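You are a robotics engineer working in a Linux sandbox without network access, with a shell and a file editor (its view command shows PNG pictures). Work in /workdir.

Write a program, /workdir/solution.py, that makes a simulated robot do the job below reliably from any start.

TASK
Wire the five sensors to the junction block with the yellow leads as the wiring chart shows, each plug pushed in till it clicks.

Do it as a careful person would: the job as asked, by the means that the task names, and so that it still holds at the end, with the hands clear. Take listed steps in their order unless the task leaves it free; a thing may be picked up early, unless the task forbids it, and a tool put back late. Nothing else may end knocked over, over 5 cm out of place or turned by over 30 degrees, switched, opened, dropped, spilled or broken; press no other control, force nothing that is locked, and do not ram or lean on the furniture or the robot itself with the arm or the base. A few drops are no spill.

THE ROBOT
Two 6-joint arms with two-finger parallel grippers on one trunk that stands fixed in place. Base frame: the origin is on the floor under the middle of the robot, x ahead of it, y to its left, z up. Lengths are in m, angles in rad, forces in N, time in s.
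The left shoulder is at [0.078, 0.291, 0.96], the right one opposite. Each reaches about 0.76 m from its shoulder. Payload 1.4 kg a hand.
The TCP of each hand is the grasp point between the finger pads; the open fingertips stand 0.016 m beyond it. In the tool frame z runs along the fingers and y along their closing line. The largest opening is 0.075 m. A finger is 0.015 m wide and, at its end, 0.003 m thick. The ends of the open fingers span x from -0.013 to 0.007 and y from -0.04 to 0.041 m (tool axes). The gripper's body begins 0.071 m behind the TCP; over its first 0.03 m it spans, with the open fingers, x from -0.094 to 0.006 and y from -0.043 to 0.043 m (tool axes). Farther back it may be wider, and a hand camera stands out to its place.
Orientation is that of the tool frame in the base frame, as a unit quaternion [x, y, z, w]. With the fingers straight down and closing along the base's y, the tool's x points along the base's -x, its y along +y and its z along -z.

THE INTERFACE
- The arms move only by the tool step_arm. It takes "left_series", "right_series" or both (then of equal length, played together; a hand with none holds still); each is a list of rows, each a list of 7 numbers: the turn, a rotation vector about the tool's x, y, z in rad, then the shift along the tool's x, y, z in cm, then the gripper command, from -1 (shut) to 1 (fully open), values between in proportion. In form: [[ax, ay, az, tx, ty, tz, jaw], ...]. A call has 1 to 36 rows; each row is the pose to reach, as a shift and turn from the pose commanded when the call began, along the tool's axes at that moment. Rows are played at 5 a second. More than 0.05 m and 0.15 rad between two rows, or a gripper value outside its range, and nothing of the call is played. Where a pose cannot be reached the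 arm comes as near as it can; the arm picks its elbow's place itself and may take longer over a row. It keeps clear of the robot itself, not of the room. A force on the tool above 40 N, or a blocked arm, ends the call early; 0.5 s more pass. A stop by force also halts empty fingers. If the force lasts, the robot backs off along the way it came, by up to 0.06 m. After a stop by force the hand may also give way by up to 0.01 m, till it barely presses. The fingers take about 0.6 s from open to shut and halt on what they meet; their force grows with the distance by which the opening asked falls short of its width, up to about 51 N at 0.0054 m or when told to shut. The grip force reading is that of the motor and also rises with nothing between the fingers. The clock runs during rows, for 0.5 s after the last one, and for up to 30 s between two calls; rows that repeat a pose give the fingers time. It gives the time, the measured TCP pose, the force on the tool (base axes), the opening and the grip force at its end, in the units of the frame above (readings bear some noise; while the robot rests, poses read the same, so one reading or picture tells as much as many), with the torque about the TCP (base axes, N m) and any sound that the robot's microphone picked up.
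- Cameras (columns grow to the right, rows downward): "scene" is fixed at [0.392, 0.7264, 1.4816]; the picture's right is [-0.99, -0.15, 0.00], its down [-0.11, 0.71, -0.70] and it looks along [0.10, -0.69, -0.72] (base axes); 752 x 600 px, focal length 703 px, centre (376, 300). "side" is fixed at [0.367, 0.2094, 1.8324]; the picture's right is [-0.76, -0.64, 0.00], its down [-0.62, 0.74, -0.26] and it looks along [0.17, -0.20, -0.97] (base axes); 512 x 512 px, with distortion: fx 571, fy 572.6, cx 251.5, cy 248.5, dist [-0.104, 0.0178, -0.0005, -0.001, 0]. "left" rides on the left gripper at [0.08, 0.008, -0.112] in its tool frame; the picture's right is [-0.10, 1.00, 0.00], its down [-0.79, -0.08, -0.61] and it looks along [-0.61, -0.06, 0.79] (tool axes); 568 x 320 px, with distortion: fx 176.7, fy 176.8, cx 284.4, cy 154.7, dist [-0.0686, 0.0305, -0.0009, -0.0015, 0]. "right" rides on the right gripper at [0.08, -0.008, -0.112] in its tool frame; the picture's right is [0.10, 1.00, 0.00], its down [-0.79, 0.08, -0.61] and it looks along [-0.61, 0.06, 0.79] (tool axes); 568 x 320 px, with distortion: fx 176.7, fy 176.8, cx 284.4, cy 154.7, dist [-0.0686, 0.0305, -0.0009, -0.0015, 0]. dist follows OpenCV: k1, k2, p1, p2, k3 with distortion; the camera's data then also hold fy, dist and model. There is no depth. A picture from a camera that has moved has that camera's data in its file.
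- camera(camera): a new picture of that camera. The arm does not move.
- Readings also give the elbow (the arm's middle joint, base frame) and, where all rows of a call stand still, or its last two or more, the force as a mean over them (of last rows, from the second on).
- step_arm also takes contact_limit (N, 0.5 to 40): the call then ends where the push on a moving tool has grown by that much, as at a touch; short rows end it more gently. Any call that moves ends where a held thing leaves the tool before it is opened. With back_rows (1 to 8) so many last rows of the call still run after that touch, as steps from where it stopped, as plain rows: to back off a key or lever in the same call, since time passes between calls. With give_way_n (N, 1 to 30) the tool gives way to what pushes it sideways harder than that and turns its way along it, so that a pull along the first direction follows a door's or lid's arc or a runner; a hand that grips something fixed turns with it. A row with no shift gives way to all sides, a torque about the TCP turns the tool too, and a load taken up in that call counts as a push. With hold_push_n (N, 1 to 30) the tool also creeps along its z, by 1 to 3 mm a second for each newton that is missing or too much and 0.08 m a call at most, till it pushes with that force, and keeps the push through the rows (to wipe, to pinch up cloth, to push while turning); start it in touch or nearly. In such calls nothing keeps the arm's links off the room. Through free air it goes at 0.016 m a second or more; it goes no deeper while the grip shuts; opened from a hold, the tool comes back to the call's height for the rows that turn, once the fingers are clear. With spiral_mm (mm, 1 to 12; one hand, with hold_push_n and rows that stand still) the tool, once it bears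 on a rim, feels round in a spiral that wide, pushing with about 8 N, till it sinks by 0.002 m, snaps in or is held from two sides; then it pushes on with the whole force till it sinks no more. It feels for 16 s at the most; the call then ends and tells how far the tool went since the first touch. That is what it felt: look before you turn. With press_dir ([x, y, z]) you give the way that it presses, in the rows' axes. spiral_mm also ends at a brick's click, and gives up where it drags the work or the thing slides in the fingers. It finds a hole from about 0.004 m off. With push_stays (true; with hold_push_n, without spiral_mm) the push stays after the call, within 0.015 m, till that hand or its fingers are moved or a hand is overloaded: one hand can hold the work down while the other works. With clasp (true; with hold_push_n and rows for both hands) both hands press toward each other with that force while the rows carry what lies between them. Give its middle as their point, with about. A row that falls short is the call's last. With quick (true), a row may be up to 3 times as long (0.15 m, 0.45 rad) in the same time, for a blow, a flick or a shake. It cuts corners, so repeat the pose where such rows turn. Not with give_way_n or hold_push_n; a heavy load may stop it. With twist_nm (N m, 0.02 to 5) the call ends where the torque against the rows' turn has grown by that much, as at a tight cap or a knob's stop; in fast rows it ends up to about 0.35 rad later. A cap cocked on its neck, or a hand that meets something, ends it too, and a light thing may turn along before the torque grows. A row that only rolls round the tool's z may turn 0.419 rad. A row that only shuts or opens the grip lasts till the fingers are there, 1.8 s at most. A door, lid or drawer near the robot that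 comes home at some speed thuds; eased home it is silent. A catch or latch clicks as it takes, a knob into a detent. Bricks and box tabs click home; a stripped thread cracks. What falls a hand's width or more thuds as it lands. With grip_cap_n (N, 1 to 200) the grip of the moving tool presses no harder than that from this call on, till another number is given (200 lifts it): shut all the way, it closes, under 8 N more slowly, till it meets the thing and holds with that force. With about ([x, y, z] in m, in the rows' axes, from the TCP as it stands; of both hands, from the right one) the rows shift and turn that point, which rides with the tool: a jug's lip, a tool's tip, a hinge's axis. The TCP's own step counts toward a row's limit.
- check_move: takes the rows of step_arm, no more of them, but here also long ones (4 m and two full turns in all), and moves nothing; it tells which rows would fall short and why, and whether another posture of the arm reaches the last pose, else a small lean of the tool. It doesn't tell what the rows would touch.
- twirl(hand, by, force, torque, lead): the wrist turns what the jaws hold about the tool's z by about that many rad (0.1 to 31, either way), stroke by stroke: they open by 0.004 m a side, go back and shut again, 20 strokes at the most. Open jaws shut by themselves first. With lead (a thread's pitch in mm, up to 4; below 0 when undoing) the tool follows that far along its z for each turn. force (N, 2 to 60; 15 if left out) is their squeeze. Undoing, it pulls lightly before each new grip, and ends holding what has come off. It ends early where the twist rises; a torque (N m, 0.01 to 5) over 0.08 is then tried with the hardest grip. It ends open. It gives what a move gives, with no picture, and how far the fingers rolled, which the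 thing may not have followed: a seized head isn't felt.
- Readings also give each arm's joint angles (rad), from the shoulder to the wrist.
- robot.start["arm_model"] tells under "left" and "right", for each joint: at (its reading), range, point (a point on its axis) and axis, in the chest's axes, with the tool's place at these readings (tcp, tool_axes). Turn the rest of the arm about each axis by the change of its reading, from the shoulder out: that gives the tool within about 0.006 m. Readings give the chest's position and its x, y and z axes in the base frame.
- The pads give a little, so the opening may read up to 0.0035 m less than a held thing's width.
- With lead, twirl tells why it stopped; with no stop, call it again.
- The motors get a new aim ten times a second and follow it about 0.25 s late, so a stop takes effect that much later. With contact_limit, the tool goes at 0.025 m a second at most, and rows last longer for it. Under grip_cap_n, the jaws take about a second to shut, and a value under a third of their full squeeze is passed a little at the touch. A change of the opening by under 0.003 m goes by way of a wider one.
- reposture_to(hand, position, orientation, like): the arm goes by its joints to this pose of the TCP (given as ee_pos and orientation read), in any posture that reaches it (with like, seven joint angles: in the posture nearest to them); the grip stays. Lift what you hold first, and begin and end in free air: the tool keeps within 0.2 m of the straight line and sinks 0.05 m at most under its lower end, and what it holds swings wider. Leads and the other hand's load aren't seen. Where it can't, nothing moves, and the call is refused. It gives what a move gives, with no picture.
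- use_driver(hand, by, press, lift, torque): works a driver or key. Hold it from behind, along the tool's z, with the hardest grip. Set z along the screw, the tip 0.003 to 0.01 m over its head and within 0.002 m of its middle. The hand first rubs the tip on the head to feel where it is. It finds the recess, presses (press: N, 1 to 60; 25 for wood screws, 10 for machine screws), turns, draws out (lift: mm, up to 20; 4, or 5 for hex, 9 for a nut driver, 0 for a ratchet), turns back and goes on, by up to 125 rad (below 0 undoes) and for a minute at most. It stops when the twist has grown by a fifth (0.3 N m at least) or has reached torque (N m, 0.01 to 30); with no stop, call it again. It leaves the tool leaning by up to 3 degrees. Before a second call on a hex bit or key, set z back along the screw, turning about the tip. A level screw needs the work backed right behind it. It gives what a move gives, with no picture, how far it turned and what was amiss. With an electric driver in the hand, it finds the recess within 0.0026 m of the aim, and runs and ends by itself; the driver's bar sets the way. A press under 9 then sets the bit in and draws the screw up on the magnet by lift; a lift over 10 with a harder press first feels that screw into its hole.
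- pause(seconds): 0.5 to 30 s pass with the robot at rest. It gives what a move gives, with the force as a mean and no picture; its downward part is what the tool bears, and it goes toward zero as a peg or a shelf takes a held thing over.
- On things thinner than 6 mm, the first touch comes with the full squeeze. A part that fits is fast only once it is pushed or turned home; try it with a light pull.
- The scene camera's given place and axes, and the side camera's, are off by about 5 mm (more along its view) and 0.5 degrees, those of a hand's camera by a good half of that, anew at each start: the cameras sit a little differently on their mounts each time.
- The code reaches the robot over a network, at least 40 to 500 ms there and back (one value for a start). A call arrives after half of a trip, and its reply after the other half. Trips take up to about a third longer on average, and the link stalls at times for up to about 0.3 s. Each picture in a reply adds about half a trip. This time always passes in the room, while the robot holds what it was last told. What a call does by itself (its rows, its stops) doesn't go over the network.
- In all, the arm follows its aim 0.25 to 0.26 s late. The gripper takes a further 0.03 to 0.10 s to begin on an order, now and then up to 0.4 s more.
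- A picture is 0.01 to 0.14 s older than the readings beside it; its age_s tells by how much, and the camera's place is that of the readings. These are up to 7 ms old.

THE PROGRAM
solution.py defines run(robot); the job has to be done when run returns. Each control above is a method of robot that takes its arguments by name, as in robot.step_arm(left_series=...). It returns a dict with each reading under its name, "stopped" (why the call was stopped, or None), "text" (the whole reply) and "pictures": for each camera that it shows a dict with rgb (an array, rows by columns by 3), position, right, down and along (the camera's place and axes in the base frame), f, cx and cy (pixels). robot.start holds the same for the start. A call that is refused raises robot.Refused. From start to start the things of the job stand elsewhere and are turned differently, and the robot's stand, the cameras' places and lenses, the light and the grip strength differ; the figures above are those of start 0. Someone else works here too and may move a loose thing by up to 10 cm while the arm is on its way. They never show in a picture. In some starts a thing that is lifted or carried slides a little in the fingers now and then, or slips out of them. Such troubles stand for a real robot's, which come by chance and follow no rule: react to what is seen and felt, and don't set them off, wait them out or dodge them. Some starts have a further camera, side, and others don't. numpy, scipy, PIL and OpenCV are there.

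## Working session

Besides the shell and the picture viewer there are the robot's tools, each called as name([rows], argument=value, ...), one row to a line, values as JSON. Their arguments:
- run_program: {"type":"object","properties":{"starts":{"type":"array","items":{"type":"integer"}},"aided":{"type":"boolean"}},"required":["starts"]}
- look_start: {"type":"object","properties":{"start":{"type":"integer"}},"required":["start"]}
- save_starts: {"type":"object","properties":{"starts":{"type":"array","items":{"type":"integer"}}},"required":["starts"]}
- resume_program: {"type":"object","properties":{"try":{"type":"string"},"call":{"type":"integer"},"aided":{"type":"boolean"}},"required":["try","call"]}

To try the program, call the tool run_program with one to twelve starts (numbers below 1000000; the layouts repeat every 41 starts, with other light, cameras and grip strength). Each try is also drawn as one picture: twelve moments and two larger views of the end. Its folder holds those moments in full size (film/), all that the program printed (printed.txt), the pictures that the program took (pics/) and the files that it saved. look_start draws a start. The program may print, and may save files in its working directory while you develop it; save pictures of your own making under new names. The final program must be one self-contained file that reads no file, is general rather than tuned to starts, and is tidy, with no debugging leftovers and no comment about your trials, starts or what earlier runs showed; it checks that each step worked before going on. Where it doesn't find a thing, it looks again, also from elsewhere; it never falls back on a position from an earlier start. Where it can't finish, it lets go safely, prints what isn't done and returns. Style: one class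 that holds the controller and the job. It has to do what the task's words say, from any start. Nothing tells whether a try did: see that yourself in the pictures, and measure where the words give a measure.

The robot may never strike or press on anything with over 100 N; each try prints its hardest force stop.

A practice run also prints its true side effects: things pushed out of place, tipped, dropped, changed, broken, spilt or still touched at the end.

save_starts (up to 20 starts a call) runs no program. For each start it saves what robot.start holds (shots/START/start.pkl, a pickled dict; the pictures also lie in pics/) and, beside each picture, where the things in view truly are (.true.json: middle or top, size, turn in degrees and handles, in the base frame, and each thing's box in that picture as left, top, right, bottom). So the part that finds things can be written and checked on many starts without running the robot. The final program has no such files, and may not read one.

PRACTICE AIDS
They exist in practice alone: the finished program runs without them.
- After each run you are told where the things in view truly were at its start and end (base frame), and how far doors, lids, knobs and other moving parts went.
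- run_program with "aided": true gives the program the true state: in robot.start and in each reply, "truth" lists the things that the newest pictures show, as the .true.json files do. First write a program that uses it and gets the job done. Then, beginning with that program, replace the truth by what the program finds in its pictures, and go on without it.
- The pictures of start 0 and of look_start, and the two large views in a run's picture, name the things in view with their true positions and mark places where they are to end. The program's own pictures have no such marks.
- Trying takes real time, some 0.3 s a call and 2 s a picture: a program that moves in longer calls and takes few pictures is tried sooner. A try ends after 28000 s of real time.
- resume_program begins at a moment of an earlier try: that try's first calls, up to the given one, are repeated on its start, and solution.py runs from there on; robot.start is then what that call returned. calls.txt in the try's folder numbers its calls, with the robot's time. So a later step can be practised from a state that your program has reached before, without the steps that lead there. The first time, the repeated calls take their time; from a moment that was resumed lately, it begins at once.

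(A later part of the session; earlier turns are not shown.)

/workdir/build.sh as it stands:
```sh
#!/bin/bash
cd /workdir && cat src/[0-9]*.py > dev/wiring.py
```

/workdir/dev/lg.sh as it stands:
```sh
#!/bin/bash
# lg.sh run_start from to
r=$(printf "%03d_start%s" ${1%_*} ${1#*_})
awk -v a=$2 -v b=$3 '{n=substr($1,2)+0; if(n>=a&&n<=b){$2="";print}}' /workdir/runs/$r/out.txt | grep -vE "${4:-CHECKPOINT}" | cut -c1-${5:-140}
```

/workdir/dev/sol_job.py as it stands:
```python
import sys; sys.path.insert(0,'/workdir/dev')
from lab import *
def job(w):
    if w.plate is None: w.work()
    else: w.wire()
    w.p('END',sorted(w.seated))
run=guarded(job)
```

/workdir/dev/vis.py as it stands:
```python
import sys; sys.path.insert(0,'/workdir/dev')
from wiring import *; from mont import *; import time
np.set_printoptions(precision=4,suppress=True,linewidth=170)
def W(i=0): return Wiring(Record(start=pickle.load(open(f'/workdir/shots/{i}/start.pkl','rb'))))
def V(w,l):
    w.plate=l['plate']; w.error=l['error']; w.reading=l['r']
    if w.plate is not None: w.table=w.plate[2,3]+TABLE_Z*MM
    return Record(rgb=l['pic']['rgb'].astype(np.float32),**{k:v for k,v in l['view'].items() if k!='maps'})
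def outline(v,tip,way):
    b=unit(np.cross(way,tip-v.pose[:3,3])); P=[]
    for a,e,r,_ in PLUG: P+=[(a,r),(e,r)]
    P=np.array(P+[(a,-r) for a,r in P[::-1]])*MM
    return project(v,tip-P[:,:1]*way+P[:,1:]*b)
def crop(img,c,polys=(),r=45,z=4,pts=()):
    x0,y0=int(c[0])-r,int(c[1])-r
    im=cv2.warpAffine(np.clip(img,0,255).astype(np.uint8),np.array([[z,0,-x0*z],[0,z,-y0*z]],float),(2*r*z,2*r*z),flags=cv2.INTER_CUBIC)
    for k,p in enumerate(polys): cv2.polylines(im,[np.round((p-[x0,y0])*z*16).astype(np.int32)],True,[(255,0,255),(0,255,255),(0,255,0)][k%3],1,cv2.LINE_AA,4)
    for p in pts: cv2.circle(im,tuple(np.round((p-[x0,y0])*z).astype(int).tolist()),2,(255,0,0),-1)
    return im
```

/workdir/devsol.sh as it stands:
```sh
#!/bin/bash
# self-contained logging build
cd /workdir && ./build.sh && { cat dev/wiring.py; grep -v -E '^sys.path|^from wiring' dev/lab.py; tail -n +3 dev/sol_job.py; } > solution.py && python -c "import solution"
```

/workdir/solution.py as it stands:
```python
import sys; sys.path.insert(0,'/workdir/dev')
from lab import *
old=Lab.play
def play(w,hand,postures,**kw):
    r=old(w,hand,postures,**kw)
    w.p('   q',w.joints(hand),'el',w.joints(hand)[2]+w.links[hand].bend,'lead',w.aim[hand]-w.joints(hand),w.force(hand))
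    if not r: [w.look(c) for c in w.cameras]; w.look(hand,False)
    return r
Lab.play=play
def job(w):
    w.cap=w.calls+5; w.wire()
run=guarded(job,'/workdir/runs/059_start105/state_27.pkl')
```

save_starts(starts=[520,521,522,523,524,525,526,527,528,529,530,531,532,533,534,535,536,537,538,539])

```text
shots/520: start.pkl, pics/000_scene.true.json, pics/000_right.true.json, pics/000_left.true.json, pics/000_side.true.json
shots/521: start.pkl, pics/000_scene.true.json, pics/000_right.true.json, pics/000_left.true.json, pics/000_side.true.json
shots/522: start.pkl, pics/000_scene.true.json, pics/000_right.true.json, pics/000_left.true.json, pics/000_side.true.json
shots/523: start.pkl, pics/000_scene.true.json, pics/000_right.true.json, pics/000_left.true.json, pics/000_side.true.json
shots/524: start.pkl, pics/000_scene.true.json, pics/000_right.true.json, pics/000_left.true.json, pics/000_side.true.json
shots/525: start.pkl, pics/000_scene.true.json, pics/000_right.true.json, pics/000_left.true.json, pics/000_side.true.json
shots/526: start.pkl, pics/000_scene.true.json, pics/000_right.true.json, pics/000_left.true.json, pics/000_side.true.json
shots/527: start.pkl, pics/000_scene.true.json, pics/000_right.true.json, pics/000_left.true.json, pics/000_side.true.json
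shots/528: start.pkl, pics/000_scene.true.json, pics/000_right.true.json, pics/000_left.true.json, pics/000_side.true.json
shots/529: start.pkl, pics/000_scene.true.json, pics/000_right.true.json, pics/000_left.true.json, pics/000_side.true.json
shots/530: start.pkl, pics/000_scene.true.json, pics/000_right.true.json, pics/000_left.true.json, pics/000_side.true.json
shots/531: start.pkl, pics/000_scene.true.json, pics/000_right.true.json, pics/000_left.true.json, pics/000_side.true.json
shots/532: start.pkl, pics/000_scene.true.json, pics/000_right.true.json, pics/000_left.true.json, pics/000_side.true.json
shots/533: start.pkl, pics/000_scene.true.json, pics/000_right.true.json, pics/000_left.true.json, pics/000_side.true.json
shots/534: start.pkl, pics/000_scene.true.json, pics/000_right.true.json, pics/000_left.true.json, pics/000_side.true.json
shots/535: start.pkl, pics/000_scene.true.json, pics/000_right.true.json, pics/000_left.true.json, pics/000_side.true.json
shots/536: start.pkl, pics/000_scene.true.json, pics/000_right.true.json, pics/000_left.true.json, pics/000_side.true.json
shots/537: start.pkl, pics/000_scene.true.json, pics/000_right.true.json, pics/000_left.true.json, pics/000_side.true.json
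shots/538: start.pkl, pics/000_scene.true.json, pics/000_right.true.json, pics/000_left.true.json, pics/000_side.true.json
shots/539: start.pkl, pics/000_scene.true.json, pics/000_right.true.json, pics/000_left.true.json, pics/000_side.true.json
```

```bash
cd /workdir && sed -i "s/    w=W(i); st=w.robot.start/    w=W(i); st=w.robot.start; notes=[]; w.p=lambda *a: notes.append(a)/; s/    pl=w.loose_plugs/    out+=str(np.round(notes[-1][3],1))\n    pl=w.loose_plugs/" t72.py && time python t72.py
```

```text
500 L8 [ 0.318 -0.057  0.762] p75 [145. 127. 101.] sup [68. 96.] chart [2, 4, 1, 5, 3][1.5 1.9] [60 59 55 55 50 50 47 47 47 46 36 31]
501 L9 [0.268 0.044 0.774] p75 [160. 141. 117.] sup [ 87. 141.] chart [2, 4, 1, 5, 3][1.4 1.8] [70 69 66 62 60 59 57 54 53 51 39 38]
502 L10 [0.466 0.047 0.782] p75 [162. 149. 128.] sup [70. 85.] chart [2, 4, 1, 5, 3][1.6 1.9] [60 60 59 59 59 58 55 54 49]
503 L11 [0.316 0.15  0.768] p75 [161. 137. 109.] sup [ 76. 106.] chart [2, 4, 1, 5, 3][1.5 1.7] [69 68 67 64 62 52 51 50 47 45]
504 L12 [0.267 0.141 0.768] p75 [158. 132. 101.] sup [148. 185.] chart [2, 4, 1, 5, 3][1.3 1.7] [54 53 53 52 50 46 41 32 31 31 30 29]
505 L13 [ 0.468 -0.063  0.777] p75 [167. 142. 109.] sup [154. 176.] chart [2, 4, 1, 5, 3][1.5 1.7] [66 65 64 64 60 57 54 54 53 52]
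506 L14 [0.409 0.043 0.764] p75 [161. 138. 110.] sup [155. 174.] chart [2, 4, 1, 5, 3][1.6 1.7] [66 64 64 64 62 57 57 56 55 49]
507 L15 [ 0.407 -0.011  0.783] p75 [157. 136. 123.] sup [142. 175.] chart [2, 4, 1, 5, 3][1.6 1.6] [67 67 63 57 57 57 56 54 54 51]
508 L16 [0.359 0.095 0.772] p75 [160. 137. 107.] sup [71. 99.] chart [2, 4, 1, 5, 3][1.4 1.9] [65 63 61 60 60 57 52 49 47 46 27 26]
509 L17 [0.265 0.091 0.775] p75 [192. 170. 139.] sup [112. 136.] chart [2, 4, 1, 5, 3][0.7 1.9] [71 70 67 65 64 50 39 37 33 31 30 29]
510 L18 [ 0.359 -0.062  0.765] p75 [136. 120.  99.] sup [116. 145.] chart [2, 4, 1, 5, 3][1.6 1.9] [70 68 68 67 66 65 65 64 60 59 32 28]
511 L19 [ 0.314 -0.014  0.772] p75 [148. 133. 106.] sup [ 77. 113.] chart [2, 4, 1, 5, 3][1.6 1.9] [71 67 66 62 61 54 51 49 47 47 41 40]
512 L20 [0.27  0.045 0.783] p75 [142. 126. 104.] sup [ 89. 151.] chart [2, 4, 1, 5, 3][1.6 1.9] [67 65 63 62 62 56 56 55 54 42 40 29]
513 L21 [0.271 0.147 0.783] p75 [146. 134. 117.] sup [ 77. 152.] chart [2, 4, 1, 5, 3][1.5 1.9] [71 71 69 67 64 64 63 61 47 28 27 26]
514 L22 [ 0.325 -0.01   0.773] p75 [158. 132. 103.] sup [ 77. 124.] chart [2, 4, 1, 5, 3][1.5 1.8] [66 66 65 64 61 58 58 54 52 51]
515 L23 [0.466 0.039 0.771] p75 [150. 131.  98.] sup [129. 161.] chart [2, 4, 1, 5, 3][1.5 1.7] [74 72 72 70 67 63 59 58 56 53]
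516 L24 [0.419 0.138 0.771] p75 [156. 139. 115.] sup [126. 167.] chart [2, 4, 1, 5, 3][1.7 0.8] [74 69 68 66 64 62 60 56 56 32 25]
517 L25 [0.358 0.041 0.768] p75 [174. 148. 111.] sup [150. 180.] chart [2, 4, 1, 5, 3][1.3 1.9] [69 69 68 67 66 57 52 51 51 43 31 30]
518 L26 [ 0.312 -0.01   0.78 ] p75 [139. 125. 100.] sup [103. 131.] chart [2, 4, 1, 5, 3][1.5 1.7] [69 67 66 65 61 60 59 58 55 53 40 30]
519 L27 [ 0.473 -0.009  0.77 ] p75 [169. 143. 107.] sup [177. 193.] chart [2, 4, 1, 5, 3][1.5 1.6] [71 71 66 66 62 56 54 54 54 53]
520 L28 [0.313 0.039 0.774] p75 [139. 120.  93.] sup [ 90. 131.] chart [2, 4, 1, 5, 3][1.5 1.9] [62 62 58 57 54 54 53 50 48 34 31]
521 L29 [0.27  0.036 0.759] p75 [189. 172. 138.] sup [68. 99.] chart [2, 4, 1, 5, 3][1.4 1.8] [65 64 62 62 60 50 46 44 42 41 39 37]
522 L30 [ 0.455 -0.018  0.775] p75 [186. 162. 126.] sup [154. 181.] chart [2, 4, 1, 5, 3][1.6 1.6] [71 69 69 63 61 59 58 56 56 56 36 31]
523 L31 [0.262 0.04  0.769] p75 [158. 139. 103.] sup [111. 138.] chart [2, 4, 1, 5, 3][1.5 1.5] [73 72 69 69 67 53 33 32 31 30 30 29]
524 L32 [ 0.416 -0.059  0.775] p75 [175. 154. 118.] sup [115. 134.] chart [2, 4, 1, 5, 3][1.5 1.7] [72 70 69 69 65 58 57 54 54 51 29]
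525 L33 [0.368 0.043 0.767] p75 [167. 142. 111.] sup [ 86. 113.] chart [2, 4, 1, 5, 3][1.2 1.8] [65 64 62 62 62 61 56 50 49 49 37 36]
526 L34 [ 0.368 -0.013  0.787] p75 [174. 162. 146.] sup [152. 203.] chart [2, 4, 1, 5, 3][0.7 1.7] [73 70 64 63 63 63 61 61 60 27 27 27]
527 L35 [ 0.419 -0.015  0.785] p75 [196. 170. 131.] sup [ 80. 128.] chart [2, 4, 1, 5, 3][1.3 1.9] [63 60 60 58 58 56 47 46 44 39 37]
528 L36 [ 0.414 -0.055  0.777] p75 [154. 132. 102.] sup [ 85. 122.] chart [2, 4, 1, 5, 3][1.5 1.9] [61 59 57 51 49 49 46 34 33 30 29 29]
529 L37 [ 0.421 -0.05   0.761] p75 [146. 126.  99.] sup [ 87. 139.] chart [2, 4, 1, 5, 3][1.5 1.9] [65 63 63 63 58 57 52 50 49 32 31 27]
530 L38 [ 0.366 -0.066  0.785] p75 [146. 134. 112.] sup [ 75. 103.] chart [2, 4, 1, 5, 3][1.5 1.8] [65 64 63 63 58 55 55 53 51 50 40 33]
531 L39 [ 0.312 -0.009  0.774] p75 [169. 140. 103.] sup [ 78. 110.] chart [2, 4, 1, 5, 3][1.3 1.9] [65 62 61 61 59 55 48 48 47 46 29]
532 L40 [ 0.368 -0.058  0.772] p75 [171. 153. 120.] sup [104. 145.] chart [2, 4, 1, 5, 3][1.5 1.9] [61 59 59 58 58 55 53 51 50 48]
533 L0 [ 0.471 -0.013  0.773] p75 [128. 113.  97.] sup [128. 169.] chart [2, 4, 1, 5, 3][1.6 1.9] [68 68 66 64 64 61 59 59 58 57 30 27]
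534 L1 [0.325 0.145 0.781] p75 [167. 149. 122.] sup [71. 96.] chart [2, 4, 1, 5, 3][1.3 1.8] [60 59 59 58 56 55 51 51 47 43 35 28]
535 L2 [0.417 0.036 0.772] p75 [143. 119.  89.] sup [137. 171.] chart [2, 4, 1, 5, 3][1.5 1.8] [64 62 60 58 58 56 55 53 50 47 28 28]
536 L3 [0.311 0.044 0.788] p75 [206. 183. 146.] sup [62. 88.] chart False[0.6 1.7] [72 71 69 69 59 57 57 52 49 45 28 28]
537 L4 [0.397 0.068 0.75 ] p75 [182. 168. 142.] sup [56. 89.] chart [2, 4, 1, 5, 3][1.6 1.8] [70 69 68 67 60 60 58 57 55 51 35 32]
538 L5 [0.421 0.141 0.775] p75 [167. 151. 117.] sup [ 97. 131.] chart [2, 4, 1, 5, 3][1.5 1.8] [72 71 70 69 58 58 57 57 56 55 31 26]
539 L6 [ 0.459 -0.015  0.783] p75 [180. 143. 107.] sup [123. 154.] chart [2, 4, 1, 5, 3][1.2 0.8] [69 67 66 64 59 55 53 52 52 50]
real	1m17.642s
user	2m23.751s
sys	0m6.135s
```

```bash
cd /workdir && ./devsol.sh && cp -r src src_bak_062 && wc -l solution.py
```

```text
2452 solution.py
```

run_program(starts=[95,502,507,511,516,518,521,527,531,532,536,537])

```text
start 95: the program ran to its end; ended at 1872 s after 1266 calls; force stops 1, the hardest at 40 N; side effects: none; picture: runs/064_start95/film.png
truly, at the start (base frame, m): sensor lead middle [0.544, -0.013, 0.743]; sensor plug middle [0.539, 0.265, 0.747], turned 2.0 degrees; sensor plug middle [0.549, -0.29, 0.747], turned 1.0 degrees; sensor lead middle [0.57, -0.168, 0.743]; sensor plug middle [0.587, 0.109, 0.747], turned -3.0 degrees; sensor plug middle [0.552, -0.445, 0.747], turned -3.0 degrees; sensor lead middle [0.616, -0.001, 0.743]; sensor plug middle [0.615, 0.276, 0.747], turned 7.0 degrees; sensor plug middle [0.599, -0.277, 0.747], turned -8.0 degrees; sensor lead middle [0.644, -0.108, 0.743]; sensor plug middle [0.677, 0.167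, 0.747], turned -96.0 degrees; sensor plug middle [0.612, -0.383, 0.747], turned -14.0 degrees; sensor lead middle [0.67, 0.073, 0.743]; sensor plug middle [0.644, 0.348, 0.747], turned -7.0 degrees; sensor plug middle [0.687, -0.203, 0.747], turned -10.0 degrees; foot bush middle [0.447, -0.608, 0.755], turned 180.0 degrees
truly, at the end (base frame, m): sensor lead middle [0.52, -0.261, 0.793]; sensor plug middle [0.464, -0.144, 0.785], turned -11.0 degrees; sensor plug middle [0.466, -0.246, 0.794], turned -47.0 degrees; sensor lead middle [0.528, -0.218, 0.801]; sensor plug middle [0.464, -0.06, 0.785], turned -90.0 degrees; sensor plug middle [0.466, -0.335, 0.793], turned -45.0 degrees; sensor lead middle [0.497, -0.012, 0.826]; sensor plug middle [0.466, 0.105, 0.793], turned -177.0 degrees; sensor plug middle [0.464, 0.024, 0.785], turned 179.0 degrees; sensor lead middle [0.552, 0.037, 0.84]; sensor plug middle [0.466, 0.175, 0.793], turned 0.0 degrees; sensor plug middle [0.465, -0.102, 0.785], turned -180.0 degrees; sensor lead middle [0.545, 0.102, 0.865]; sensor plug middle [0.466, 0.245, 0.793], turned -90.0 degrees; sensor plug middle [0.465, -0.018, 0.785], turned -180.0 degrees; pump cover middle [0.15, 0.765, 0.747], turned -5.0 degrees
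All five sensors are wired.

start 502: the program ran to its end; ended at 2213 s after 1420 calls; force stops 0; side effects: none; picture: runs/064_start502/film.png
truly, at the start (base frame, m): sensor lead middle [0.546, -0.042, 0.745]; sensor plug middle [0.493, 0.229, 0.753], turned -134.0 degrees; sensor plug middle [0.596, -0.314, 0.747], turned 8.0 degrees; sensor lead middle [0.562, 0.131, 0.743]; sensor plug middle [0.525, 0.406, 0.747], turned 15.0 degrees; sensor plug middle [0.585, -0.145, 0.747], turned 7.0 degrees; sensor lead middle [0.66, -0.029, 0.745]; sensor plug middle [0.616, 0.245, 0.747], turned 5.0 degrees; sensor plug middle [0.705, -0.302, 0.747], turned -175.0 degrees; sensor lead middle [0.658, 0.051, 0.743]; sensor plug middle [0.668, 0.327, 0.747], turned 7.0 degrees; sensor plug middle [0.657, -0.225, 0.747], turned 13.0 degrees; sensor lead middle [0.689, 0.141, 0.744]; sensor plug middle [0.74, 0.413, 0.747], turned 0.0 degrees; sensor plug middle [0.618, -0.127, 0.747], turned -110.0 degrees; foot bush middle [0.447, -0.508, 0.755], turned 180.0 degrees
truly, at the end (base frame, m): sensor lead middle [0.495, 0.1, 0.789]; sensor plug middle [0.466, 0.205, 0.793], turned -180.0 degrees; sensor plug middle [0.464, 0.124, 0.785], turned 179.0 degrees; sensor lead middle [0.54, -0.051, 0.791]; sensor plug middle [0.464, -0.044, 0.785], turned -1.0 degrees; sensor plug middle [0.466, -0.145, 0.793], turned 0.0 degrees; sensor lead middle [0.535, 0.136, 0.792]; sensor plug middle [0.466, 0.275, 0.793], turned -91.0 degrees; sensor plug middle [0.464, -0.002, 0.785], turned 136.0 degrees; sensor lead middle [0.515, -0.046, 0.809]; sensor plug middle [0.464, 0.04, 0.785], turned -3.0 degrees; sensor plug middle [0.466, -0.235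, 0.793], turned -89.0 degrees; sensor lead middle [0.523, 0.171, 0.802]; sensor plug middle [0.467, 0.345, 0.794], turned -86.0 degrees; sensor plug middle [0.464, 0.082, 0.785], turned -90.0 degrees
All five sensors are wired.

start 507: the program ran to its end; ended at 3702 s after 1724 calls; force stops 0; side effects: none; picture: runs/064_start507/film.png
truly, at the start (base frame, m): sensor lead middle [0.475, 0.039, 0.744]; sensor plug middle [0.49, 0.315, 0.747], turned -95.0 degrees; sensor plug middle [0.469, -0.237, 0.747], turned -1.0 degrees; sensor lead middle [0.515, 0.101, 0.743]; sensor plug middle [0.471, 0.374, 0.747], turned 9.0 degrees; sensor plug middle [0.559, -0.172, 0.747], turned 10.0 degrees; sensor lead middle [0.493, 0.113, 0.745]; sensor plug middle [0.532, 0.387, 0.747], turned -3.0 degrees; sensor plug middle [0.464, -0.161, 0.747], turned -96.0 degrees; sensor lead middle [0.632, -0.133, 0.743]; sensor plug middle [0.635, 0.144, 0.747], turned -5.0 degrees; sensor plug middle [0.633, -0.409, 0.747], turned -7.0 degrees; sensor lead middle [0.674, -0.059, 0.745]; sensor plug middle [0.731, 0.211, 0.747], turned -7.0 degrees; sensor plug middle [0.605, -0.328, 0.747], turned -108.0 degrees; foot bush middle [0.397, -0.558, 0.755], turned 180.0 degrees
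truly, at the end (base frame, m): sensor lead middle [0.481, 0.102, 0.795]; sensor plug middle [0.416, 0.155, 0.793], turned -134.0 degrees; sensor plug middle [0.414, 0.073, 0.785], turned 176.0 degrees; sensor lead middle [0.49, 0.079, 0.802]; sensor plug middle [0.416, 0.225, 0.793], turned -45.0 degrees; sensor plug middle [0.415, -0.052, 0.785], turned 180.0 degrees; sensor lead middle [0.472, -0.105, 0.797]; sensor plug middle [0.413, -0.094, 0.785], turned -1.0 degrees; sensor plug middle [0.416, -0.195, 0.793], turned 135.0 degrees; sensor lead middle [0.636, -0.135, 0.743]; sensor plug middle [0.615, 0.14, 0.747], turned 27.0 degrees; sensor plug middle [0.633, -0.411, 0.747], turned 6.0 degrees; sensor lead middle [0.483, 0.36, 0.786]; sensor plug middle [0.551, 0.482, 0.67], turned -95.0 degrees; sensor plug middle [0.417, 0.295, 0.793], turned -48.0 degrees; pump cover middle [0.1, 0.815, 0.747], turned -5.0 degrees
Traceback (most recent call last):
  File "solution.py", line 2443, in run
    try: f(w)
         ~^^^
  File "solution.py", line 2449, in job
    if w.plate is None: w.work()
                        ~~~~~~^^
  File "solution.py", line 2334, in work
    self.wire()
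    ~~~~~~~~~^^
  File "solution.py", line 2309, in wire
    while self.plug_all() and self.tugged and rounds < 3:
          ~~~~~~~~~~~~~^^
  File "solution.py", line 2301, in plug_all
    views = self.inspect()
  File "solution.py", line 2385, in inspect
    if s.calls>getattr(s,'cap',1700): raise TimeoutError('call cap')
                                      ^^^^^^^^^^^^^^^^^^^^^^^^^^^^^^
TimeoutError: call cap

start 511: the program ran to its end; ended at 1275 s after 767 calls; force stops 0; side effects: none; picture: runs/064_start511/film.png
truly, at the start (base frame, m): sensor lead middle [0.392, -0.011, 0.745]; sensor plug middle [0.375, 0.264, 0.747], turned -177.0 degrees; sensor plug middle [0.393, -0.288, 0.747], turned -3.0 degrees; sensor lead middle [0.401, 0.063, 0.745]; sensor plug middle [0.396, 0.34, 0.747], turned -175.0 degrees; sensor plug middle [0.383, -0.213, 0.747], turned -13.0 degrees; sensor lead middle [0.466, 0.097, 0.743]; sensor plug middle [0.436, 0.372, 0.747], turned 7.0 degrees; sensor plug middle [0.496, -0.179, 0.747], turned 7.0 degrees; sensor lead middle [0.424, -0.032, 0.743]; sensor plug middle [0.41, 0.245, 0.747], turned 6.0 degrees; sensor plug middle [0.438, -0.309, 0.747], turned 4.0 degrees; sensor lead middle [0.594, 0.073, 0.744]; sensor plug middle [0.642, 0.346, 0.747], turned -12.0 degrees; sensor plug middle [0.547, -0.2, 0.747], turned 171.0 degrees; foot bush middle [0.297, -0.558, 0.755], turned 180.0 degrees
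truly, at the end (base frame, m): sensor lead middle [0.365, 0.078, 0.794]; sensor plug middle [0.316, 0.225, 0.793], turned -135.0 degrees; sensor plug middle [0.314, -0.052, 0.785], turned -93.0 degrees; sensor lead middle [0.362, 0.145, 0.806]; sensor plug middle [0.316, 0.295, 0.793], turned 45.0 degrees; sensor plug middle [0.314, 0.032, 0.785], turned 123.0 degrees; sensor lead middle [0.389, -0.126, 0.859]; sensor plug middle [0.314, -0.011, 0.785], turned -80.0 degrees; sensor plug middle [0.317, -0.284, 0.793], turned 44.0 degrees; sensor lead middle [0.369, -0.075, 0.81]; sensor plug middle [0.314, -0.094, 0.785], turned 34.0 degrees; sensor plug middle [0.317, -0.194, 0.793], turned 0.0 degrees; sensor lead middle [0.334, 0.127, 0.824]; sensor plug middle [0.316, 0.155, 0.793], turned -89.0 degrees; sensor plug middle [0.314, 0.074, 0.785], turned -157.0 degrees; foot bush middle [0.297, -0.558, 0.755], turned 180.0 degrees
All five sensors are wired.

start 516: the program ran to its end; ended at 1336 s after 806 calls; force stops 0; side effects: none; picture: runs/064_start516/film.png
truly, at the start (base frame, m): sensor lead middle [0.474, 0.081, 0.751]; sensor plug middle [0.42, 0.348, 0.787], turned 169.0 degrees; sensor plug middle [0.495, -0.195, 0.747], turned 5.0 degrees; sensor lead middle [0.501, 0.168, 0.743]; sensor plug middle [0.483, 0.445, 0.747], turned 16.0 degrees; sensor plug middle [0.517, -0.109, 0.747], turned 16.0 degrees; sensor lead middle [0.586, 0.06, 0.743]; sensor plug middle [0.58, 0.337, 0.747], turned 2.0 degrees; sensor plug middle [0.593, -0.217, 0.747], turned 2.0 degrees; sensor lead middle [0.618, 0.135, 0.743]; sensor plug middle [0.611, 0.412, 0.747], turned 2.0 degrees; sensor plug middle [0.625, -0.142, 0.747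], turned 2.0 degrees; sensor lead middle [0.555, 0.212, 0.743]; sensor plug middle [0.551, 0.49, 0.747], turned 2.0 degrees; sensor plug middle [0.559, -0.065, 0.747], turned 1.0 degrees; foot bush middle [0.397, -0.408, 0.755], turned 180.0 degrees
truly, at the end (base frame, m): sensor lead middle [0.458, -0.027, 0.797]; sensor plug middle [0.413, 0.056, 0.785], turned -134.0 degrees; sensor plug middle [0.416, -0.045, 0.793], turned 45.0 degrees; sensor lead middle [0.481, 0.021, 0.778]; sensor plug middle [0.413, 0.14, 0.785], turned 0.0 degrees; sensor plug middle [0.416, -0.135, 0.793], turned -90.0 degrees; sensor lead middle [0.497, 0.215, 0.843]; sensor plug middle [0.417, 0.375, 0.793], turned -133.0 degrees; sensor plug middle [0.414, 0.098, 0.785], turned -180.0 degrees; sensor lead middle [0.495, 0.297, 0.865]; sensor plug middle [0.417, 0.445, 0.793], turned -134.0 degrees; sensor plug middle [0.415, 0.182, 0.786], turned -169.0 degrees; sensor lead middle [0.501, 0.234, 0.831]; sensor plug middle [0.416, 0.305, 0.793], turned -135.0 degrees; sensor plug middle [0.414, 0.224, 0.785], turned -154.0 degrees
All five sensors are wired.

start 518: the program ran to its end; ended at 2739 s after 1495 calls; force stops 10, the hardest at 50 N; side effects: none; picture: runs/064_start518/film.png
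truly, at the start (base frame, m): sensor lead middle [0.394, 0.094, 0.743]; sensor plug middle [0.405, 0.371, 0.747], turned -1.0 degrees; sensor plug middle [0.383, -0.183, 0.747], turned -2.0 degrees; sensor lead middle [0.418, -0.147, 0.743]; sensor plug middle [0.44, 0.129, 0.747], turned -4.0 degrees; sensor plug middle [0.395, -0.423, 0.747], turned -4.0 degrees; sensor lead middle [0.471, -0.024, 0.743]; sensor plug middle [0.473, 0.253, 0.747], turned 1.0 degrees; sensor plug middle [0.47, -0.302, 0.747], turned 0.0 degrees; sensor lead middle [0.516, -0.135, 0.743]; sensor plug middle [0.501, 0.142, 0.747], turned 4.0 degrees; sensor plug middle [0.532, -0.411, 0.747], turned 7.0 degrees; sensor lead middle [0.594, -0.035, 0.745]; sensor plug middle [0.641, 0.238, 0.747], turned -10.0 degrees; sensor plug middle [0.538, -0.307, 0.747], turned 169.0 degrees; wiring chart middle [0.701, -0.098, 0.873], turned -85.0 degrees
truly, at the end (base frame, m): sensor lead middle [0.36, -0.099, 0.795]; sensor plug middle [0.313, -0.095, 0.787], turned 33.0 degrees; sensor plug middle [0.316, -0.195, 0.793], turned 0.0 degrees; sensor lead middle [0.391, -0.139, 0.793]; sensor plug middle [0.314, -0.01, 0.785], turned -22.0 degrees; sensor plug middle [0.316, -0.285, 0.793], turned -79.0 degrees; sensor lead middle [0.375, 0.068, 0.788]; sensor plug middle [0.317, 0.154, 0.794], turned 111.0 degrees; sensor plug middle [0.314, 0.074, 0.785], turned -138.0 degrees; sensor lead middle [0.484, -0.159, 0.743]; sensor plug middle [0.373, 0.079, 0.747], turned -83.0 degrees; sensor plug middle [0.481, -0.367, 0.747], turned -60.0 degrees; sensor lead middle [0.518, 0.041, 0.867]; sensor plug middle [0.389, 0.102, 0.769], turned -26.0 degrees; sensor plug middle [0.582, 0.069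, 0.85], turned -111.0 degrees; foot bush middle [0.297, -0.558, 0.755], turned 180.0 degrees
Not plugged in: port 2, port 4, the blue sensor, the red sensor.

start 521: the program ran to its end; ended at 1393 s after 868 calls; force stops 0; side effects: none; picture: runs/064_start521/film.png
truly, at the start (base frame, m): sensor lead middle [0.342, 0.08, 0.743]; sensor plug middle [0.35, 0.357, 0.747], turned -1.0 degrees; sensor plug middle [0.334, -0.197, 0.747], turned -1.0 degrees; sensor lead middle [0.352, -0.088, 0.743]; sensor plug middle [0.373, 0.188, 0.747], turned -3.0 degrees; sensor plug middle [0.33, -0.364, 0.747], turned -4.0 degrees; sensor lead middle [0.445, 0.123, 0.743]; sensor plug middle [0.475, 0.389, 0.747], turned 3.0 degrees; sensor plug middle [0.42, -0.142, 0.747], turned 20.0 degrees; sensor lead middle [0.442, 0.148, 0.744]; sensor plug middle [0.421, 0.424, 0.747], turned -177.0 degrees; sensor plug middle [0.469, -0.128, 0.747], turned 1.0 degrees; sensor lead middle [0.532, 0.095, 0.743]; sensor plug middle [0.55, 0.372, 0.747], turned -3.0 degrees; sensor plug middle [0.515, -0.182, 0.747], turned -3.0 degrees; wiring chart middle [0.654, 0.114, 0.873], turned -90.0 degrees
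truly, at the end (base frame, m): sensor lead middle [0.343, -0.082, 0.792]; sensor plug middle [0.264, -0.044, 0.785], turned -68.0 degrees; sensor plug middle [0.265, -0.146, 0.793], turned 46.0 degrees; sensor lead middle [0.196, 0.215, 0.872]; sensor plug middle [0.266, 0.205, 0.793], turned -159.0 degrees; sensor plug middle [0.264, 0.124, 0.785], turned -111.0 degrees; sensor lead middle [0.336, 0.101, 0.812]; sensor plug middle [0.266, 0.275, 0.793], turned -12.0 degrees; sensor plug middle [0.264, -0.002, 0.785], turned -111.0 degrees; sensor lead middle [0.323, -0.043, 0.815]; sensor plug middle [0.264, 0.04, 0.785], turned 1.0 degrees; sensor plug middle [0.266, -0.234, 0.793], turned 23.0 degrees; sensor lead middle [0.337, 0.233, 0.876]; sensor plug middle [0.266, 0.345, 0.793], turned -33.0 degrees; sensor plug middle [0.264, 0.082, 0.785], turned -111.0 degrees; foot bush middle [0.247, -0.553, 0.755], turned 180.0 degrees
All five sensors are wired.

start 527: the program ran to its end; ended at 1748 s after 1179 calls; force stops 0; side effects: none; picture: runs/064_start527/film.png
truly, at the start (base frame, m): sensor lead middle [0.484, 0.063, 0.752]; sensor plug middle [0.522, 0.334, 0.747], turned 5.0 degrees; sensor plug middle [0.381, -0.185, 0.787], turned 53.0 degrees; sensor lead middle [0.535, -0.071, 0.745]; sensor plug middle [0.545, 0.191, 0.747], turned -71.0 degrees; sensor plug middle [0.471, -0.336, 0.747], turned -180.0 degrees; sensor lead middle [0.584, 0.086, 0.743]; sensor plug middle [0.566, 0.363, 0.747], turned 14.0 degrees; sensor plug middle [0.6, -0.191, 0.747], turned 10.0 degrees; sensor lead middle [0.657, -0.094, 0.743]; sensor plug middle [0.617, 0.18, 0.747], turned 9.0 degrees; sensor plug middle [0.696,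 -0.368, 0.747], turned 9.0 degrees; sensor lead middle [0.571, -0.009, 0.743]; sensor plug middle [0.55, 0.267, 0.747], turned 21.0 degrees; sensor plug middle [0.582, -0.286, 0.747], turned 15.0 degrees; foot bush middle [0.397, -0.558, 0.755], turned 180.0 degrees
truly, at the end (base frame, m): sensor lead middle [0.481, -0.132, 0.796]; sensor plug middle [0.415, -0.01, 0.785], turned 45.0 degrees; sensor plug middle [0.416, -0.285, 0.793], turned -135.0 degrees; sensor lead middle [0.483, 0.083, 0.802]; sensor plug middle [0.416, 0.155, 0.793], turned -133.0 degrees; sensor plug middle [0.414, 0.074, 0.785], turned 180.0 degrees; sensor lead middle [0.49, 0.156, 0.88]; sensor plug middle [0.417, 0.295, 0.793], turned -46.0 degrees; sensor plug middle [0.414, 0.032, 0.785], turned 180.0 degrees; sensor lead middle [0.456, -0.154, 0.785]; sensor plug middle [0.414, -0.094, 0.785], turned 45.0 degrees; sensor plug middle [0.416, -0.195, 0.794], turned 93.0 degrees; sensor lead middle [0.496, 0.074, 0.861]; sensor plug middle [0.417, 0.225, 0.793], turned -90.0 degrees; sensor plug middle [0.415, -0.052, 0.785], turned 180.0 degrees; foot bush middle [0.397, -0.558, 0.755], turned 180.0 degrees
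All five sensors are wired.

start 531: the program ran to its end; ended at 986 s after 671 calls; force stops 0; side effects: none; picture: runs/064_start531/film.png
truly, at the start (base frame, m): sensor lead middle [0.387, 0.012, 0.743]; sensor plug middle [0.383, 0.289, 0.747], turned 2.0 degrees; sensor plug middle [0.391, -0.266, 0.747], turned 1.0 degrees; sensor lead middle [0.419, 0.027, 0.743]; sensor plug middle [0.416, 0.304, 0.747], turned 2.0 degrees; sensor plug middle [0.423, -0.251, 0.747], turned 1.0 degrees; sensor lead middle [0.463, 0.051, 0.743]; sensor plug middle [0.451, 0.328, 0.747], turned 3.0 degrees; sensor plug middle [0.475, -0.226, 0.747], turned 3.0 degrees; sensor lead middle [0.504, -0.13, 0.743]; sensor plug middle [0.52, 0.147, 0.747], turned -2.0 degrees; sensor plug middle [0.488, -0.406, 0.747], turned -3.0 degrees; sensor lead middle [0.573, 0.057, 0.743]; sensor plug middle [0.576, 0.334, 0.747], turned 0.0 degrees; sensor plug middle [0.569, -0.221, 0.747], turned 0.0 degrees; foot bush middle [0.297, -0.558, 0.755], turned 180.0 degrees
truly, at the end (base frame, m): sensor lead middle [0.397, 0.085, 0.811]; sensor plug middle [0.316, 0.225, 0.793], turned -46.0 degrees; sensor plug middle [0.314, -0.052, 0.785], turned -180.0 degrees; sensor lead middle [0.399, -0.114, 0.825]; sensor plug middle [0.314, -0.094, 0.785], turned 11.0 degrees; sensor plug middle [0.316, -0.195, 0.793], turned -45.0 degrees; sensor lead middle [0.386, -0.118, 0.834]; sensor plug middle [0.315, -0.01, 0.785], turned 0.0 degrees; sensor plug middle [0.316, -0.285, 0.793], turned 12.0 degrees; sensor lead middle [0.386, 0.176, 0.884]; sensor plug middle [0.316, 0.295, 0.793], turned -78.0 degrees; sensor plug middle [0.314, 0.033, 0.785],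 turned -100.0 degrees; sensor lead middle [0.395, 0.11, 0.797]; sensor plug middle [0.316, 0.155, 0.793], turned -91.0 degrees; sensor plug middle [0.314, 0.074, 0.785], turned -135.0 degrees; foot bush middle [0.297, -0.558, 0.755], turned 180.0 degrees
All five sensors are wired.

start 532: the program ran to its end; ended at 855 s after 552 calls; force stops 0; side effects: none; picture: runs/064_start532/film.png
truly, at the start (base frame, m): sensor lead middle [0.443, 0.027, 0.743]; sensor plug middle [0.45, 0.304, 0.747], turned 19.0 degrees; sensor plug middle [0.439, -0.25, 0.747], turned -89.0 degrees; sensor lead middle [0.441, -0.171, 0.743]; sensor plug middle [0.476, 0.104, 0.75], turned 34.0 degrees; sensor plug middle [0.408, -0.446, 0.747], turned -9.0 degrees; sensor lead middle [0.535, -0.05, 0.743]; sensor plug middle [0.535, 0.225, 0.747], turned 0.0 degrees; sensor plug middle [0.524, -0.327, 0.747], turned 8.0 degrees; sensor lead middle [0.516, -0.014, 0.744]; sensor plug middle [0.424, 0.247, 0.747], turned -68.0 degrees; sensor plug middle [0.573, -0.284, 0.747], turned 29.0 degrees; sensor lead middle [0.603, 0.016, 0.743]; sensor plug middle [0.578, 0.292, 0.747], turned 6.0 degrees; sensor plug middle [0.629, -0.26, 0.747], turned 6.0 degrees; foot bush middle [0.347, -0.608, 0.755], turned 180.0 degrees
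truly, at the end (base frame, m): sensor lead middle [0.442, 0.047, 0.797]; sensor plug middle [0.366, 0.175, 0.793], turned 0.0 degrees; sensor plug middle [0.364, -0.102, 0.785], turned -179.0 degrees; sensor lead middle [0.443, 0.083, 0.825]; sensor plug middle [0.366, 0.105, 0.793], turned 90.0 degrees; sensor plug middle [0.364, 0.024, 0.785], turned 179.0 degrees; sensor lead middle [0.451, -0.163, 0.854]; sensor plug middle [0.364, -0.144, 0.785], turned 0.0 degrees; sensor plug middle [0.366, -0.245, 0.793], turned -56.0 degrees; sensor lead middle [0.446, 0.093, 0.812]; sensor plug middle [0.367, 0.245, 0.793], turned -79.0 degrees; sensor plug middle [0.364, -0.018, 0.785], turned -179.0 degrees; sensor lead middle [0.439, -0.187, 0.877]; sensor plug middle [0.364, -0.06, 0.785], turned 0.0 degrees; sensor plug middle [0.366, -0.335, 0.793], turned -135.0 degrees; foot bush middle [0.347, -0.608, 0.755], turned 180.0 degrees
All five sensors are wired.

start 536: the program ran to its end; ended at 1106 s after 648 calls; force stops 0; side effects: none; picture: runs/064_start536/film.png
truly, at the start (base frame, m): sensor lead middle [0.394, 0.126, 0.743]; sensor plug middle [0.402, 0.402, 0.747], turned -2.0 degrees; sensor plug middle [0.379, -0.15, 0.747], turned -4.0 degrees; sensor lead middle [0.368, 0.036, 0.743]; sensor plug middle [0.371, 0.313, 0.747], turned 6.0 degrees; sensor plug middle [0.365, -0.241, 0.747], turned 1.0 degrees; sensor lead middle [0.44, -0.054, 0.744]; sensor plug middle [0.381, 0.217, 0.747], turned -86.0 degrees; sensor plug middle [0.506, -0.323, 0.747], turned 20.0 degrees; sensor lead middle [0.563, -0.061, 0.744]; sensor plug middle [0.501, 0.207, 0.747], turned -12.0 degrees; sensor plug middle [0.583, -0.335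, 0.747], turned 3.0 degrees; sensor lead middle [0.516, -0.024, 0.743]; sensor plug middle [0.567, 0.248, 0.747], turned -16.0 degrees; sensor plug middle [0.458, -0.295, 0.747], turned -107.0 degrees; foot bush middle [0.297, -0.508, 0.755], turned 180.0 degrees
truly, at the end (base frame, m): sensor lead middle [0.38, -0.037, 0.792]; sensor plug middle [0.314, -0.044, 0.785], turned 35.0 degrees; sensor plug middle [0.316, -0.145, 0.793], turned 1.0 degrees; sensor lead middle [0.377, 0.124, 0.794]; sensor plug middle [0.316, 0.205, 0.793], turned 146.0 degrees; sensor plug middle [0.314, 0.124, 0.785], turned -124.0 degrees; sensor lead middle [0.377, 0.109, 0.792]; sensor plug middle [0.317, 0.275, 0.793], turned -32.0 degrees; sensor plug middle [0.314, -0.002, 0.785], turned 46.0 degrees; sensor lead middle [0.365, 0.164, 0.819]; sensor plug middle [0.317, 0.344, 0.793], turned 45.0 degrees; sensor plug middle [0.314, 0.082, 0.785], turned -99.0 degrees; sensor lead middle [0.375, -0.068, 0.81]; sensor plug middle [0.314, 0.04, 0.785], turned -78.0 degrees; sensor plug middle [0.317, -0.236, 0.793], turned -33.0 degrees; foot bush middle [0.297, -0.553, 0.755], turned 180.0 degrees
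All five sensors are wired.

start 537: the program ran to its end; ended at 1219 s after 730 calls; force stops 0; side effects: none; picture: runs/064_start537/film.png
truly, at the start (base frame, m): sensor lead middle [0.488, 0.157, 0.743]; sensor plug middle [0.494, 0.43, 0.747], turned 6.0 degrees; sensor plug middle [0.486, -0.115, 0.747], turned 19.0 degrees; sensor lead middle [0.51, -0.017, 0.744]; sensor plug middle [0.463, 0.255, 0.747], turned -82.0 degrees; sensor plug middle [0.547, -0.291, 0.747], turned 8.0 degrees; sensor lead middle [0.581, 0.063, 0.743]; sensor plug middle [0.584, 0.341, 0.747], turned 0.0 degrees; sensor plug middle [0.578, -0.214, 0.747], turned 0.0 degrees; sensor lead middle [0.609, 0.152, 0.743]; sensor plug middle [0.623, 0.429, 0.747], turned -2.0 degrees; sensor plug middle [0.594, -0.124, 0.747], turned -3.0 degrees; sensor lead middle [0.676, 0.181, 0.745]; sensor plug middle [0.649, 0.457, 0.747], turned 6.0 degrees; sensor plug middle [0.699, -0.093, 0.747], turned -179.0 degrees; foot bush middle [0.397, -0.458, 0.755], turned 180.0 degrees
truly, at the end (base frame, m): sensor lead middle [0.488, 0.005, 0.799]; sensor plug middle [0.414, 0.006, 0.785], turned 0.0 degrees; sensor plug middle [0.416, -0.095, 0.793], turned 45.0 degrees; sensor lead middle [0.485, 0.165, 0.803]; sensor plug middle [0.417, 0.325, 0.793], turned -135.0 degrees; sensor plug middle [0.415, 0.048, 0.785], turned 135.0 degrees; sensor lead middle [0.499, -0.03, 0.842]; sensor plug middle [0.414, 0.09, 0.785], turned 0.0 degrees; sensor plug middle [0.417, -0.185, 0.793], turned -90.0 degrees; sensor lead middle [0.496, 0.246, 0.861]; sensor plug middle [0.417, 0.395, 0.793], turned -135.0 degrees; sensor plug middle [0.415, 0.132, 0.785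], turned 180.0 degrees; sensor lead middle [0.476, 0.229, 0.823]; sensor plug middle [0.416, 0.255, 0.793], turned 0.0 degrees; sensor plug middle [0.414, 0.175, 0.786], turned -173.0 degrees; foot bush middle [0.397, -0.503, 0.755], turned 180.0 degrees
All five sensors are wired.
```

```bash
cd /workdir && for s in 507 518; do python dev/sm.py 64 $s | cut -c1-200; done
```

```text
== 64_start507
 FREE FREE o12.0 freed
188 P0r 192,-251 o12.5 v-5.7 p OK
232 P7l 141,260 o12.7 v-0.8 p OK {heard: pop, pop} FAINT UNSEATED0 {heard: thud}
293 Sl 54,214 FAINT UNSEATED7
307 P0r 54,-222 o12.2 v-2.8 p OK
359 P7l 78,332 high o12.1 v-2.8 p OK
426 REHANGl 523,359 o13.0 c
490 REHANGl 126,794 o13.0 c
547 Sl 166,294 o13.0
580 REHANGl 72,752 o12.8 c
640 P4l 117,394 o12.1 v0.4 p OK
707 P8r 69,-173
725 P8r 51,-143 o12.2 v-3.9 p OK
784 P3r 142,-159 high o12.2 c v-5.2 p OK
861 P6l 69,316 o12.4 c v-1.5 p OK
936 REHANGl 587,460 o12.4 c
999 REHANGl 192,814 o12.6 c
1056 REHANGl -333,17 o13.0 c
1121 REHANGl -262,34 o12.4 c
1182 Sl 156,324 o12.6 c
1223 Sl 159,325 o13.0
1255 Sl 155,325 o13.0
1283 Sl 156,321 o12.4 c
1324 D- 159,320
1340 Sl 157,320 o13.0
1373 P1l 133,390 o12.1 LEFT v8.3
1416 P1l 93,71 o12.1 c v- c SHED- TRAPPED
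1492 Sl 89,56 o12.7 c
1524 P1l 77,419 o13.0 c LEFT v1.1
1578 P1l 73,106 o12.2 c LEFT v13.1
1633 Sl 91,53 o12.4 c
1677 P5l 132,433 o12.1 v-4.6 p OK !if s.calls>getattr(s,'cap',1700): raise TimeoutError('call cap') !TimeoutError: call cap 

== 64_start518
 FREE o13.0 freed
81 P4l 89,373 o12.6 v-3.1 p OK
139 P8r 74,-201 o12.6 v-2.7 p OK
198 P2l 122,133 o12.2 v-3.4 p OK
266 P9r 111,-330 o12.6 c v-2. p OK
334 P0r 155,-287 o12.6 c v-6.8 p OK
406 Sl 113,227 o13.0
425 P7l 131,258 high o12.6 v-1.2 p OK
483 P3r 200,-194 o12.2 c v-3.2 p OK
552 Sl 38,252 o12.2
571 P6l 131,243 o12.6 c c
618 P6l 146,258 o13.0 c LEFT v7.7
672 Sl 39,327 high o12.6
702 P6l 73,329 o12.6 LEFT v6.6
751 P6r 88,78
765 Sl 87,79
779 REPLUGl 87,79 {heard: pop} c p OK
862 REPLUGl 102,5 {heard: pop} c p OK
941 P6l 67,188 {stopped in row 35 (left hand): the force on the tool passed }
956 REPLUGl 38,148 {heard: pop} c p OK
1033 REPLUGl 33,80 {heard: pop} c p c
1142 Sr 184,-233 o12.6 c c
1198 P3r 163,-318
1212 P3l 41,34 {stopped in row 30 (left hand): the force on the tool passed }
1230 D- 66,89 {stopped in row 29 (left hand): the arm was blocked (hand on } high {stopped in row 35 (left hand): the arm was blocked (hand on }
1269 Sl 62,88 {stopped in row 36 (left hand): the force on the tool passed }
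1285 Sr 267,-25
1299 D- 260,10
1313 P6l 62,87 {stopped in row 36 (left hand): the force on the tool passed }
1329 Sl 62,87 {the left forearm leant on something, up to 17 N} {stopped in row 1 (left hand): the force on the tool passed i} {the left forearm leant on something, up to 6 N} {the left forearm leant 
1364 Sl 63,85 {stopped in row 1 (left hand): the force on the tool passed i} {the left forearm leant on something, up to 17 N} {stopped in row 5 (left hand): the arm was blocked (forearm o} {the left 
1412 D- 63,85 high c
1458 P6r 63,85 {stopped in row 8 (right hand): the force on the tool passed } {stopped in row 8 (right hand): the force on the tool passed } {stopped in row 16 (right hand): the force on the tool pass
```

```bash
cd /workdir && cat dev/tv.py; dev/lg.sh 64_507 232 430 'CHECKPOINT|pick fit|gentle|lifted|flat est|again est|over est' 170
```

```text
import sys; sys.path.insert(0,'/workdir/dev')
from vis import *
# tv.py cam cols run:calls  top-down montage of fixed-camera pictures
ims=[]
for r in sys.argv[3:]:
    r,_,sel=r.partition(':'); L=[l for l in load(r) if l['cam']==sys.argv[1] and l['plate'] is not None]; w=W(0)
    if not L: L=[l for l in load(r) if l['cam']=='scene' and l['plate'] is not None]
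    if sel=='end': L=L[-1:]
    elif sel: sel=eval(sel); L=[l for l in L if int(l['tag'].split()[0]) in sel]
    for l in L:
        v=V(w,l); g=np.stack(np.meshgrid(np.arange(0.40,-0.10,-0.002),np.arange(0.48,-0.46,-0.002),[-0.03],indexing='ij'),-1)[:,:,0]
        ims.append(lab(sample(v.rgb,project(v,apply(w.plate,g))).astype(np.uint8),r+' '+l['tag']))
mont(ims,int(sys.argv[2]))
[232  survey 1 sure margin 30 1s
[232  PLUG 7 [ 0.1413 0.2603 -0.0255] [-0.2821 0.9594 0. ] ('left', (0.0), 0.25, (-0.13))
[241  landed [-0.4 1.4 0.1] [ 0.1 -0.1 0.4] [ 5.9 -2.5 2.5]
[243  shut 0.0127 59.5 [-1.3 1. -0.9] [0.1 0. 0.2]
[245  seen est [31.6 -1.2 16.2] 81 0.25 tilt 95
[245  pivot plan (7, 0, 0.38)
[256  pivot 3.2 [20.2 10.8 2.6 -0.4 -0.8] 4.7
[261  walled est [12. -0.6 43.2] 27 0.2 tilt 5
[274  touch est [12. -0.6 43.2] 27 0.2 tilt 0
[275  press 4 [-1.8 1.8 -2.8] [-1.3 -0.9 3.7]
[276  press 9 [-1.8 -1.1 -5.7] [ 3.7 -1.7 5.6]
[277  >> step_arm heard: snap
[277  press 15 [ -4.6 -1. -12.8] [ 1.5 -0.2 9.3]
[278  press 19 [ -5.2 -1.1 -14.3] [ 0.3 -0.7 19. ]
[282  >> step_arm heard: pop, pop
[283  FAINT 0 0.012920434
[283  UNSEATED 0
[283  survey 1 UNSURE margin 0 1s
[286  >> step_arm heard: thud
[287  look left False [ 67. 161.] [-0. -0. -0.] [ 0. -0. -0.]
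[293  survey 5 UNSURE 54,214:m0.37l10 margin 2 8s
[293  SHIFT [ 0.0541 0.2138 -0.0255] 'left' ((3.141592653589793), 0, (0.0)) [ 0.14 0.3 -0.0255] [0.2594 0.9658 0. ]
[295  look left False [30. 34.] [-0. -0. -0.] [ 0. 0. -0.]
[297  FAINT 7 0.045831677
[297  UNSEATED 7
[297  survey 1 UNSURE 51,208:m0.37l3 single 2s
[301  look left False [ 69. 156.] [-0. -0. -0.] [-0. -0. -0.]
[307  survey 5 UNSURE 51,208:m0.43l3 single 7s
[307  PLUG 0 [ 0.0541 -0.2216 -0.0255] [-0.0813 -0.9967 0. ] ('right', (0.0), 0.35, (0.0))
[313  landed [0.1 0. 0.1] [-0.2 0.2 -0. ] [-1.3 0.8 3.4]
[315  shut 0.0122 60.1 [ 0.2 -0.5 -0. ] [-0.2 0.2 0.1]
[317  seen est [31.7 -0.4 21. ] 72 0.33 tilt 92
[317  pivot plan (0, 0, 0.38)
[327  pivot 3.2 [15.9 6.4 1.3 -2.5 -2.8] 6.1
[332  walled est [12.4 -0.2 42.6] 30 0.25 tilt 9
[340  touch est [12.4 -0.2 42.6] 30 0.25 tilt 0
[341  press 4 [-1. -0.3 -4.6] [0.1 0.1 4.7]
[342  press 9 [-2.2 -0.2 -8.1] [1.1 0.1 8.7]
[343  >> step_arm heard: snap
[343  press 15 [ -4.8 -0.8 -14.3] [ 0.5 -2.1 11.8]
[344  press 19 [ -5.6 -0.9 -15.4] [ 2.6 2. 18. ]
[349  survey 1 UNSURE 51,208:m0.36l3 single margin 13 2s
[359  survey 5 UNSURE 51,208:m0.40l3 single margin 12 6s
[359  PLUG 7 [ 0.0783 0.3322 -0.0255] [0.2115 0.9774 0. ] ('left', (0.0), 0.12, (0.0))
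[365  look left False [26. 77.] [-0. -0. -0.] [-0. -0. -0.]
[367  high [0.5 0.3 2.5] [ 0.1 -0. 0. ]
[370  landed [ 0.1 -1.1 2.9] [ 0.1 -0. -0.2] [-1.3 -0.1 3.7]
[372  shut 0.0121 49.6 [-0.1 -0.9 2.8] [ 0.1 0.1 -0.2]
[374  look left False [25. 76.] [-0. -0. -0.] [-0. -0. -0.]
[374  seen est [35.4 -0.5 12. ] 87 0.29 tilt 94
[374  pivot plan (7, 0, 0.38)
[385  pivot 3.8 [22.7 13. 2.3 -1.2 -2.9 -2.8] 5.2
[390  walled est [10.5 -0.5 47.2] 20 0.2 tilt 1
[406  touch est [10.5 -0.5 47.2] 20 0.2 tilt 0
[407  press 4 [-0.2 -0.1 -3. ] [ 1. -0.8 3.5]
[408  press 9 [-0.8 -1. -5. ] [1. 0.1 6.1]
[409  press 15 [-2. -1.4 -7.7] [ 1.8 -0.5 12.1]
[410  >> step_arm heard: snap
[410  press 16 [ -1.8 0.1 -11. ] [-2.8 0.7 14.4]
[411  press 19 [ -3.5 -1.8 -12.5] [ 1.6 -0.4 18.3]
[416  survey 1 UNSURE 69,158:m0.41l4 single 1s
[426  survey 5 UNSURE 62,155:m0.47l2 single 6s
[426  REHANG [ 0.523 0.3594 -0.0255] 'left' [ 0.0623 0.1552 -0.0255]
```

```bash
cd /workdir && python dev/tv.py scene 4 '64_507:range(180,1130)'
```

```text
(no output)
```

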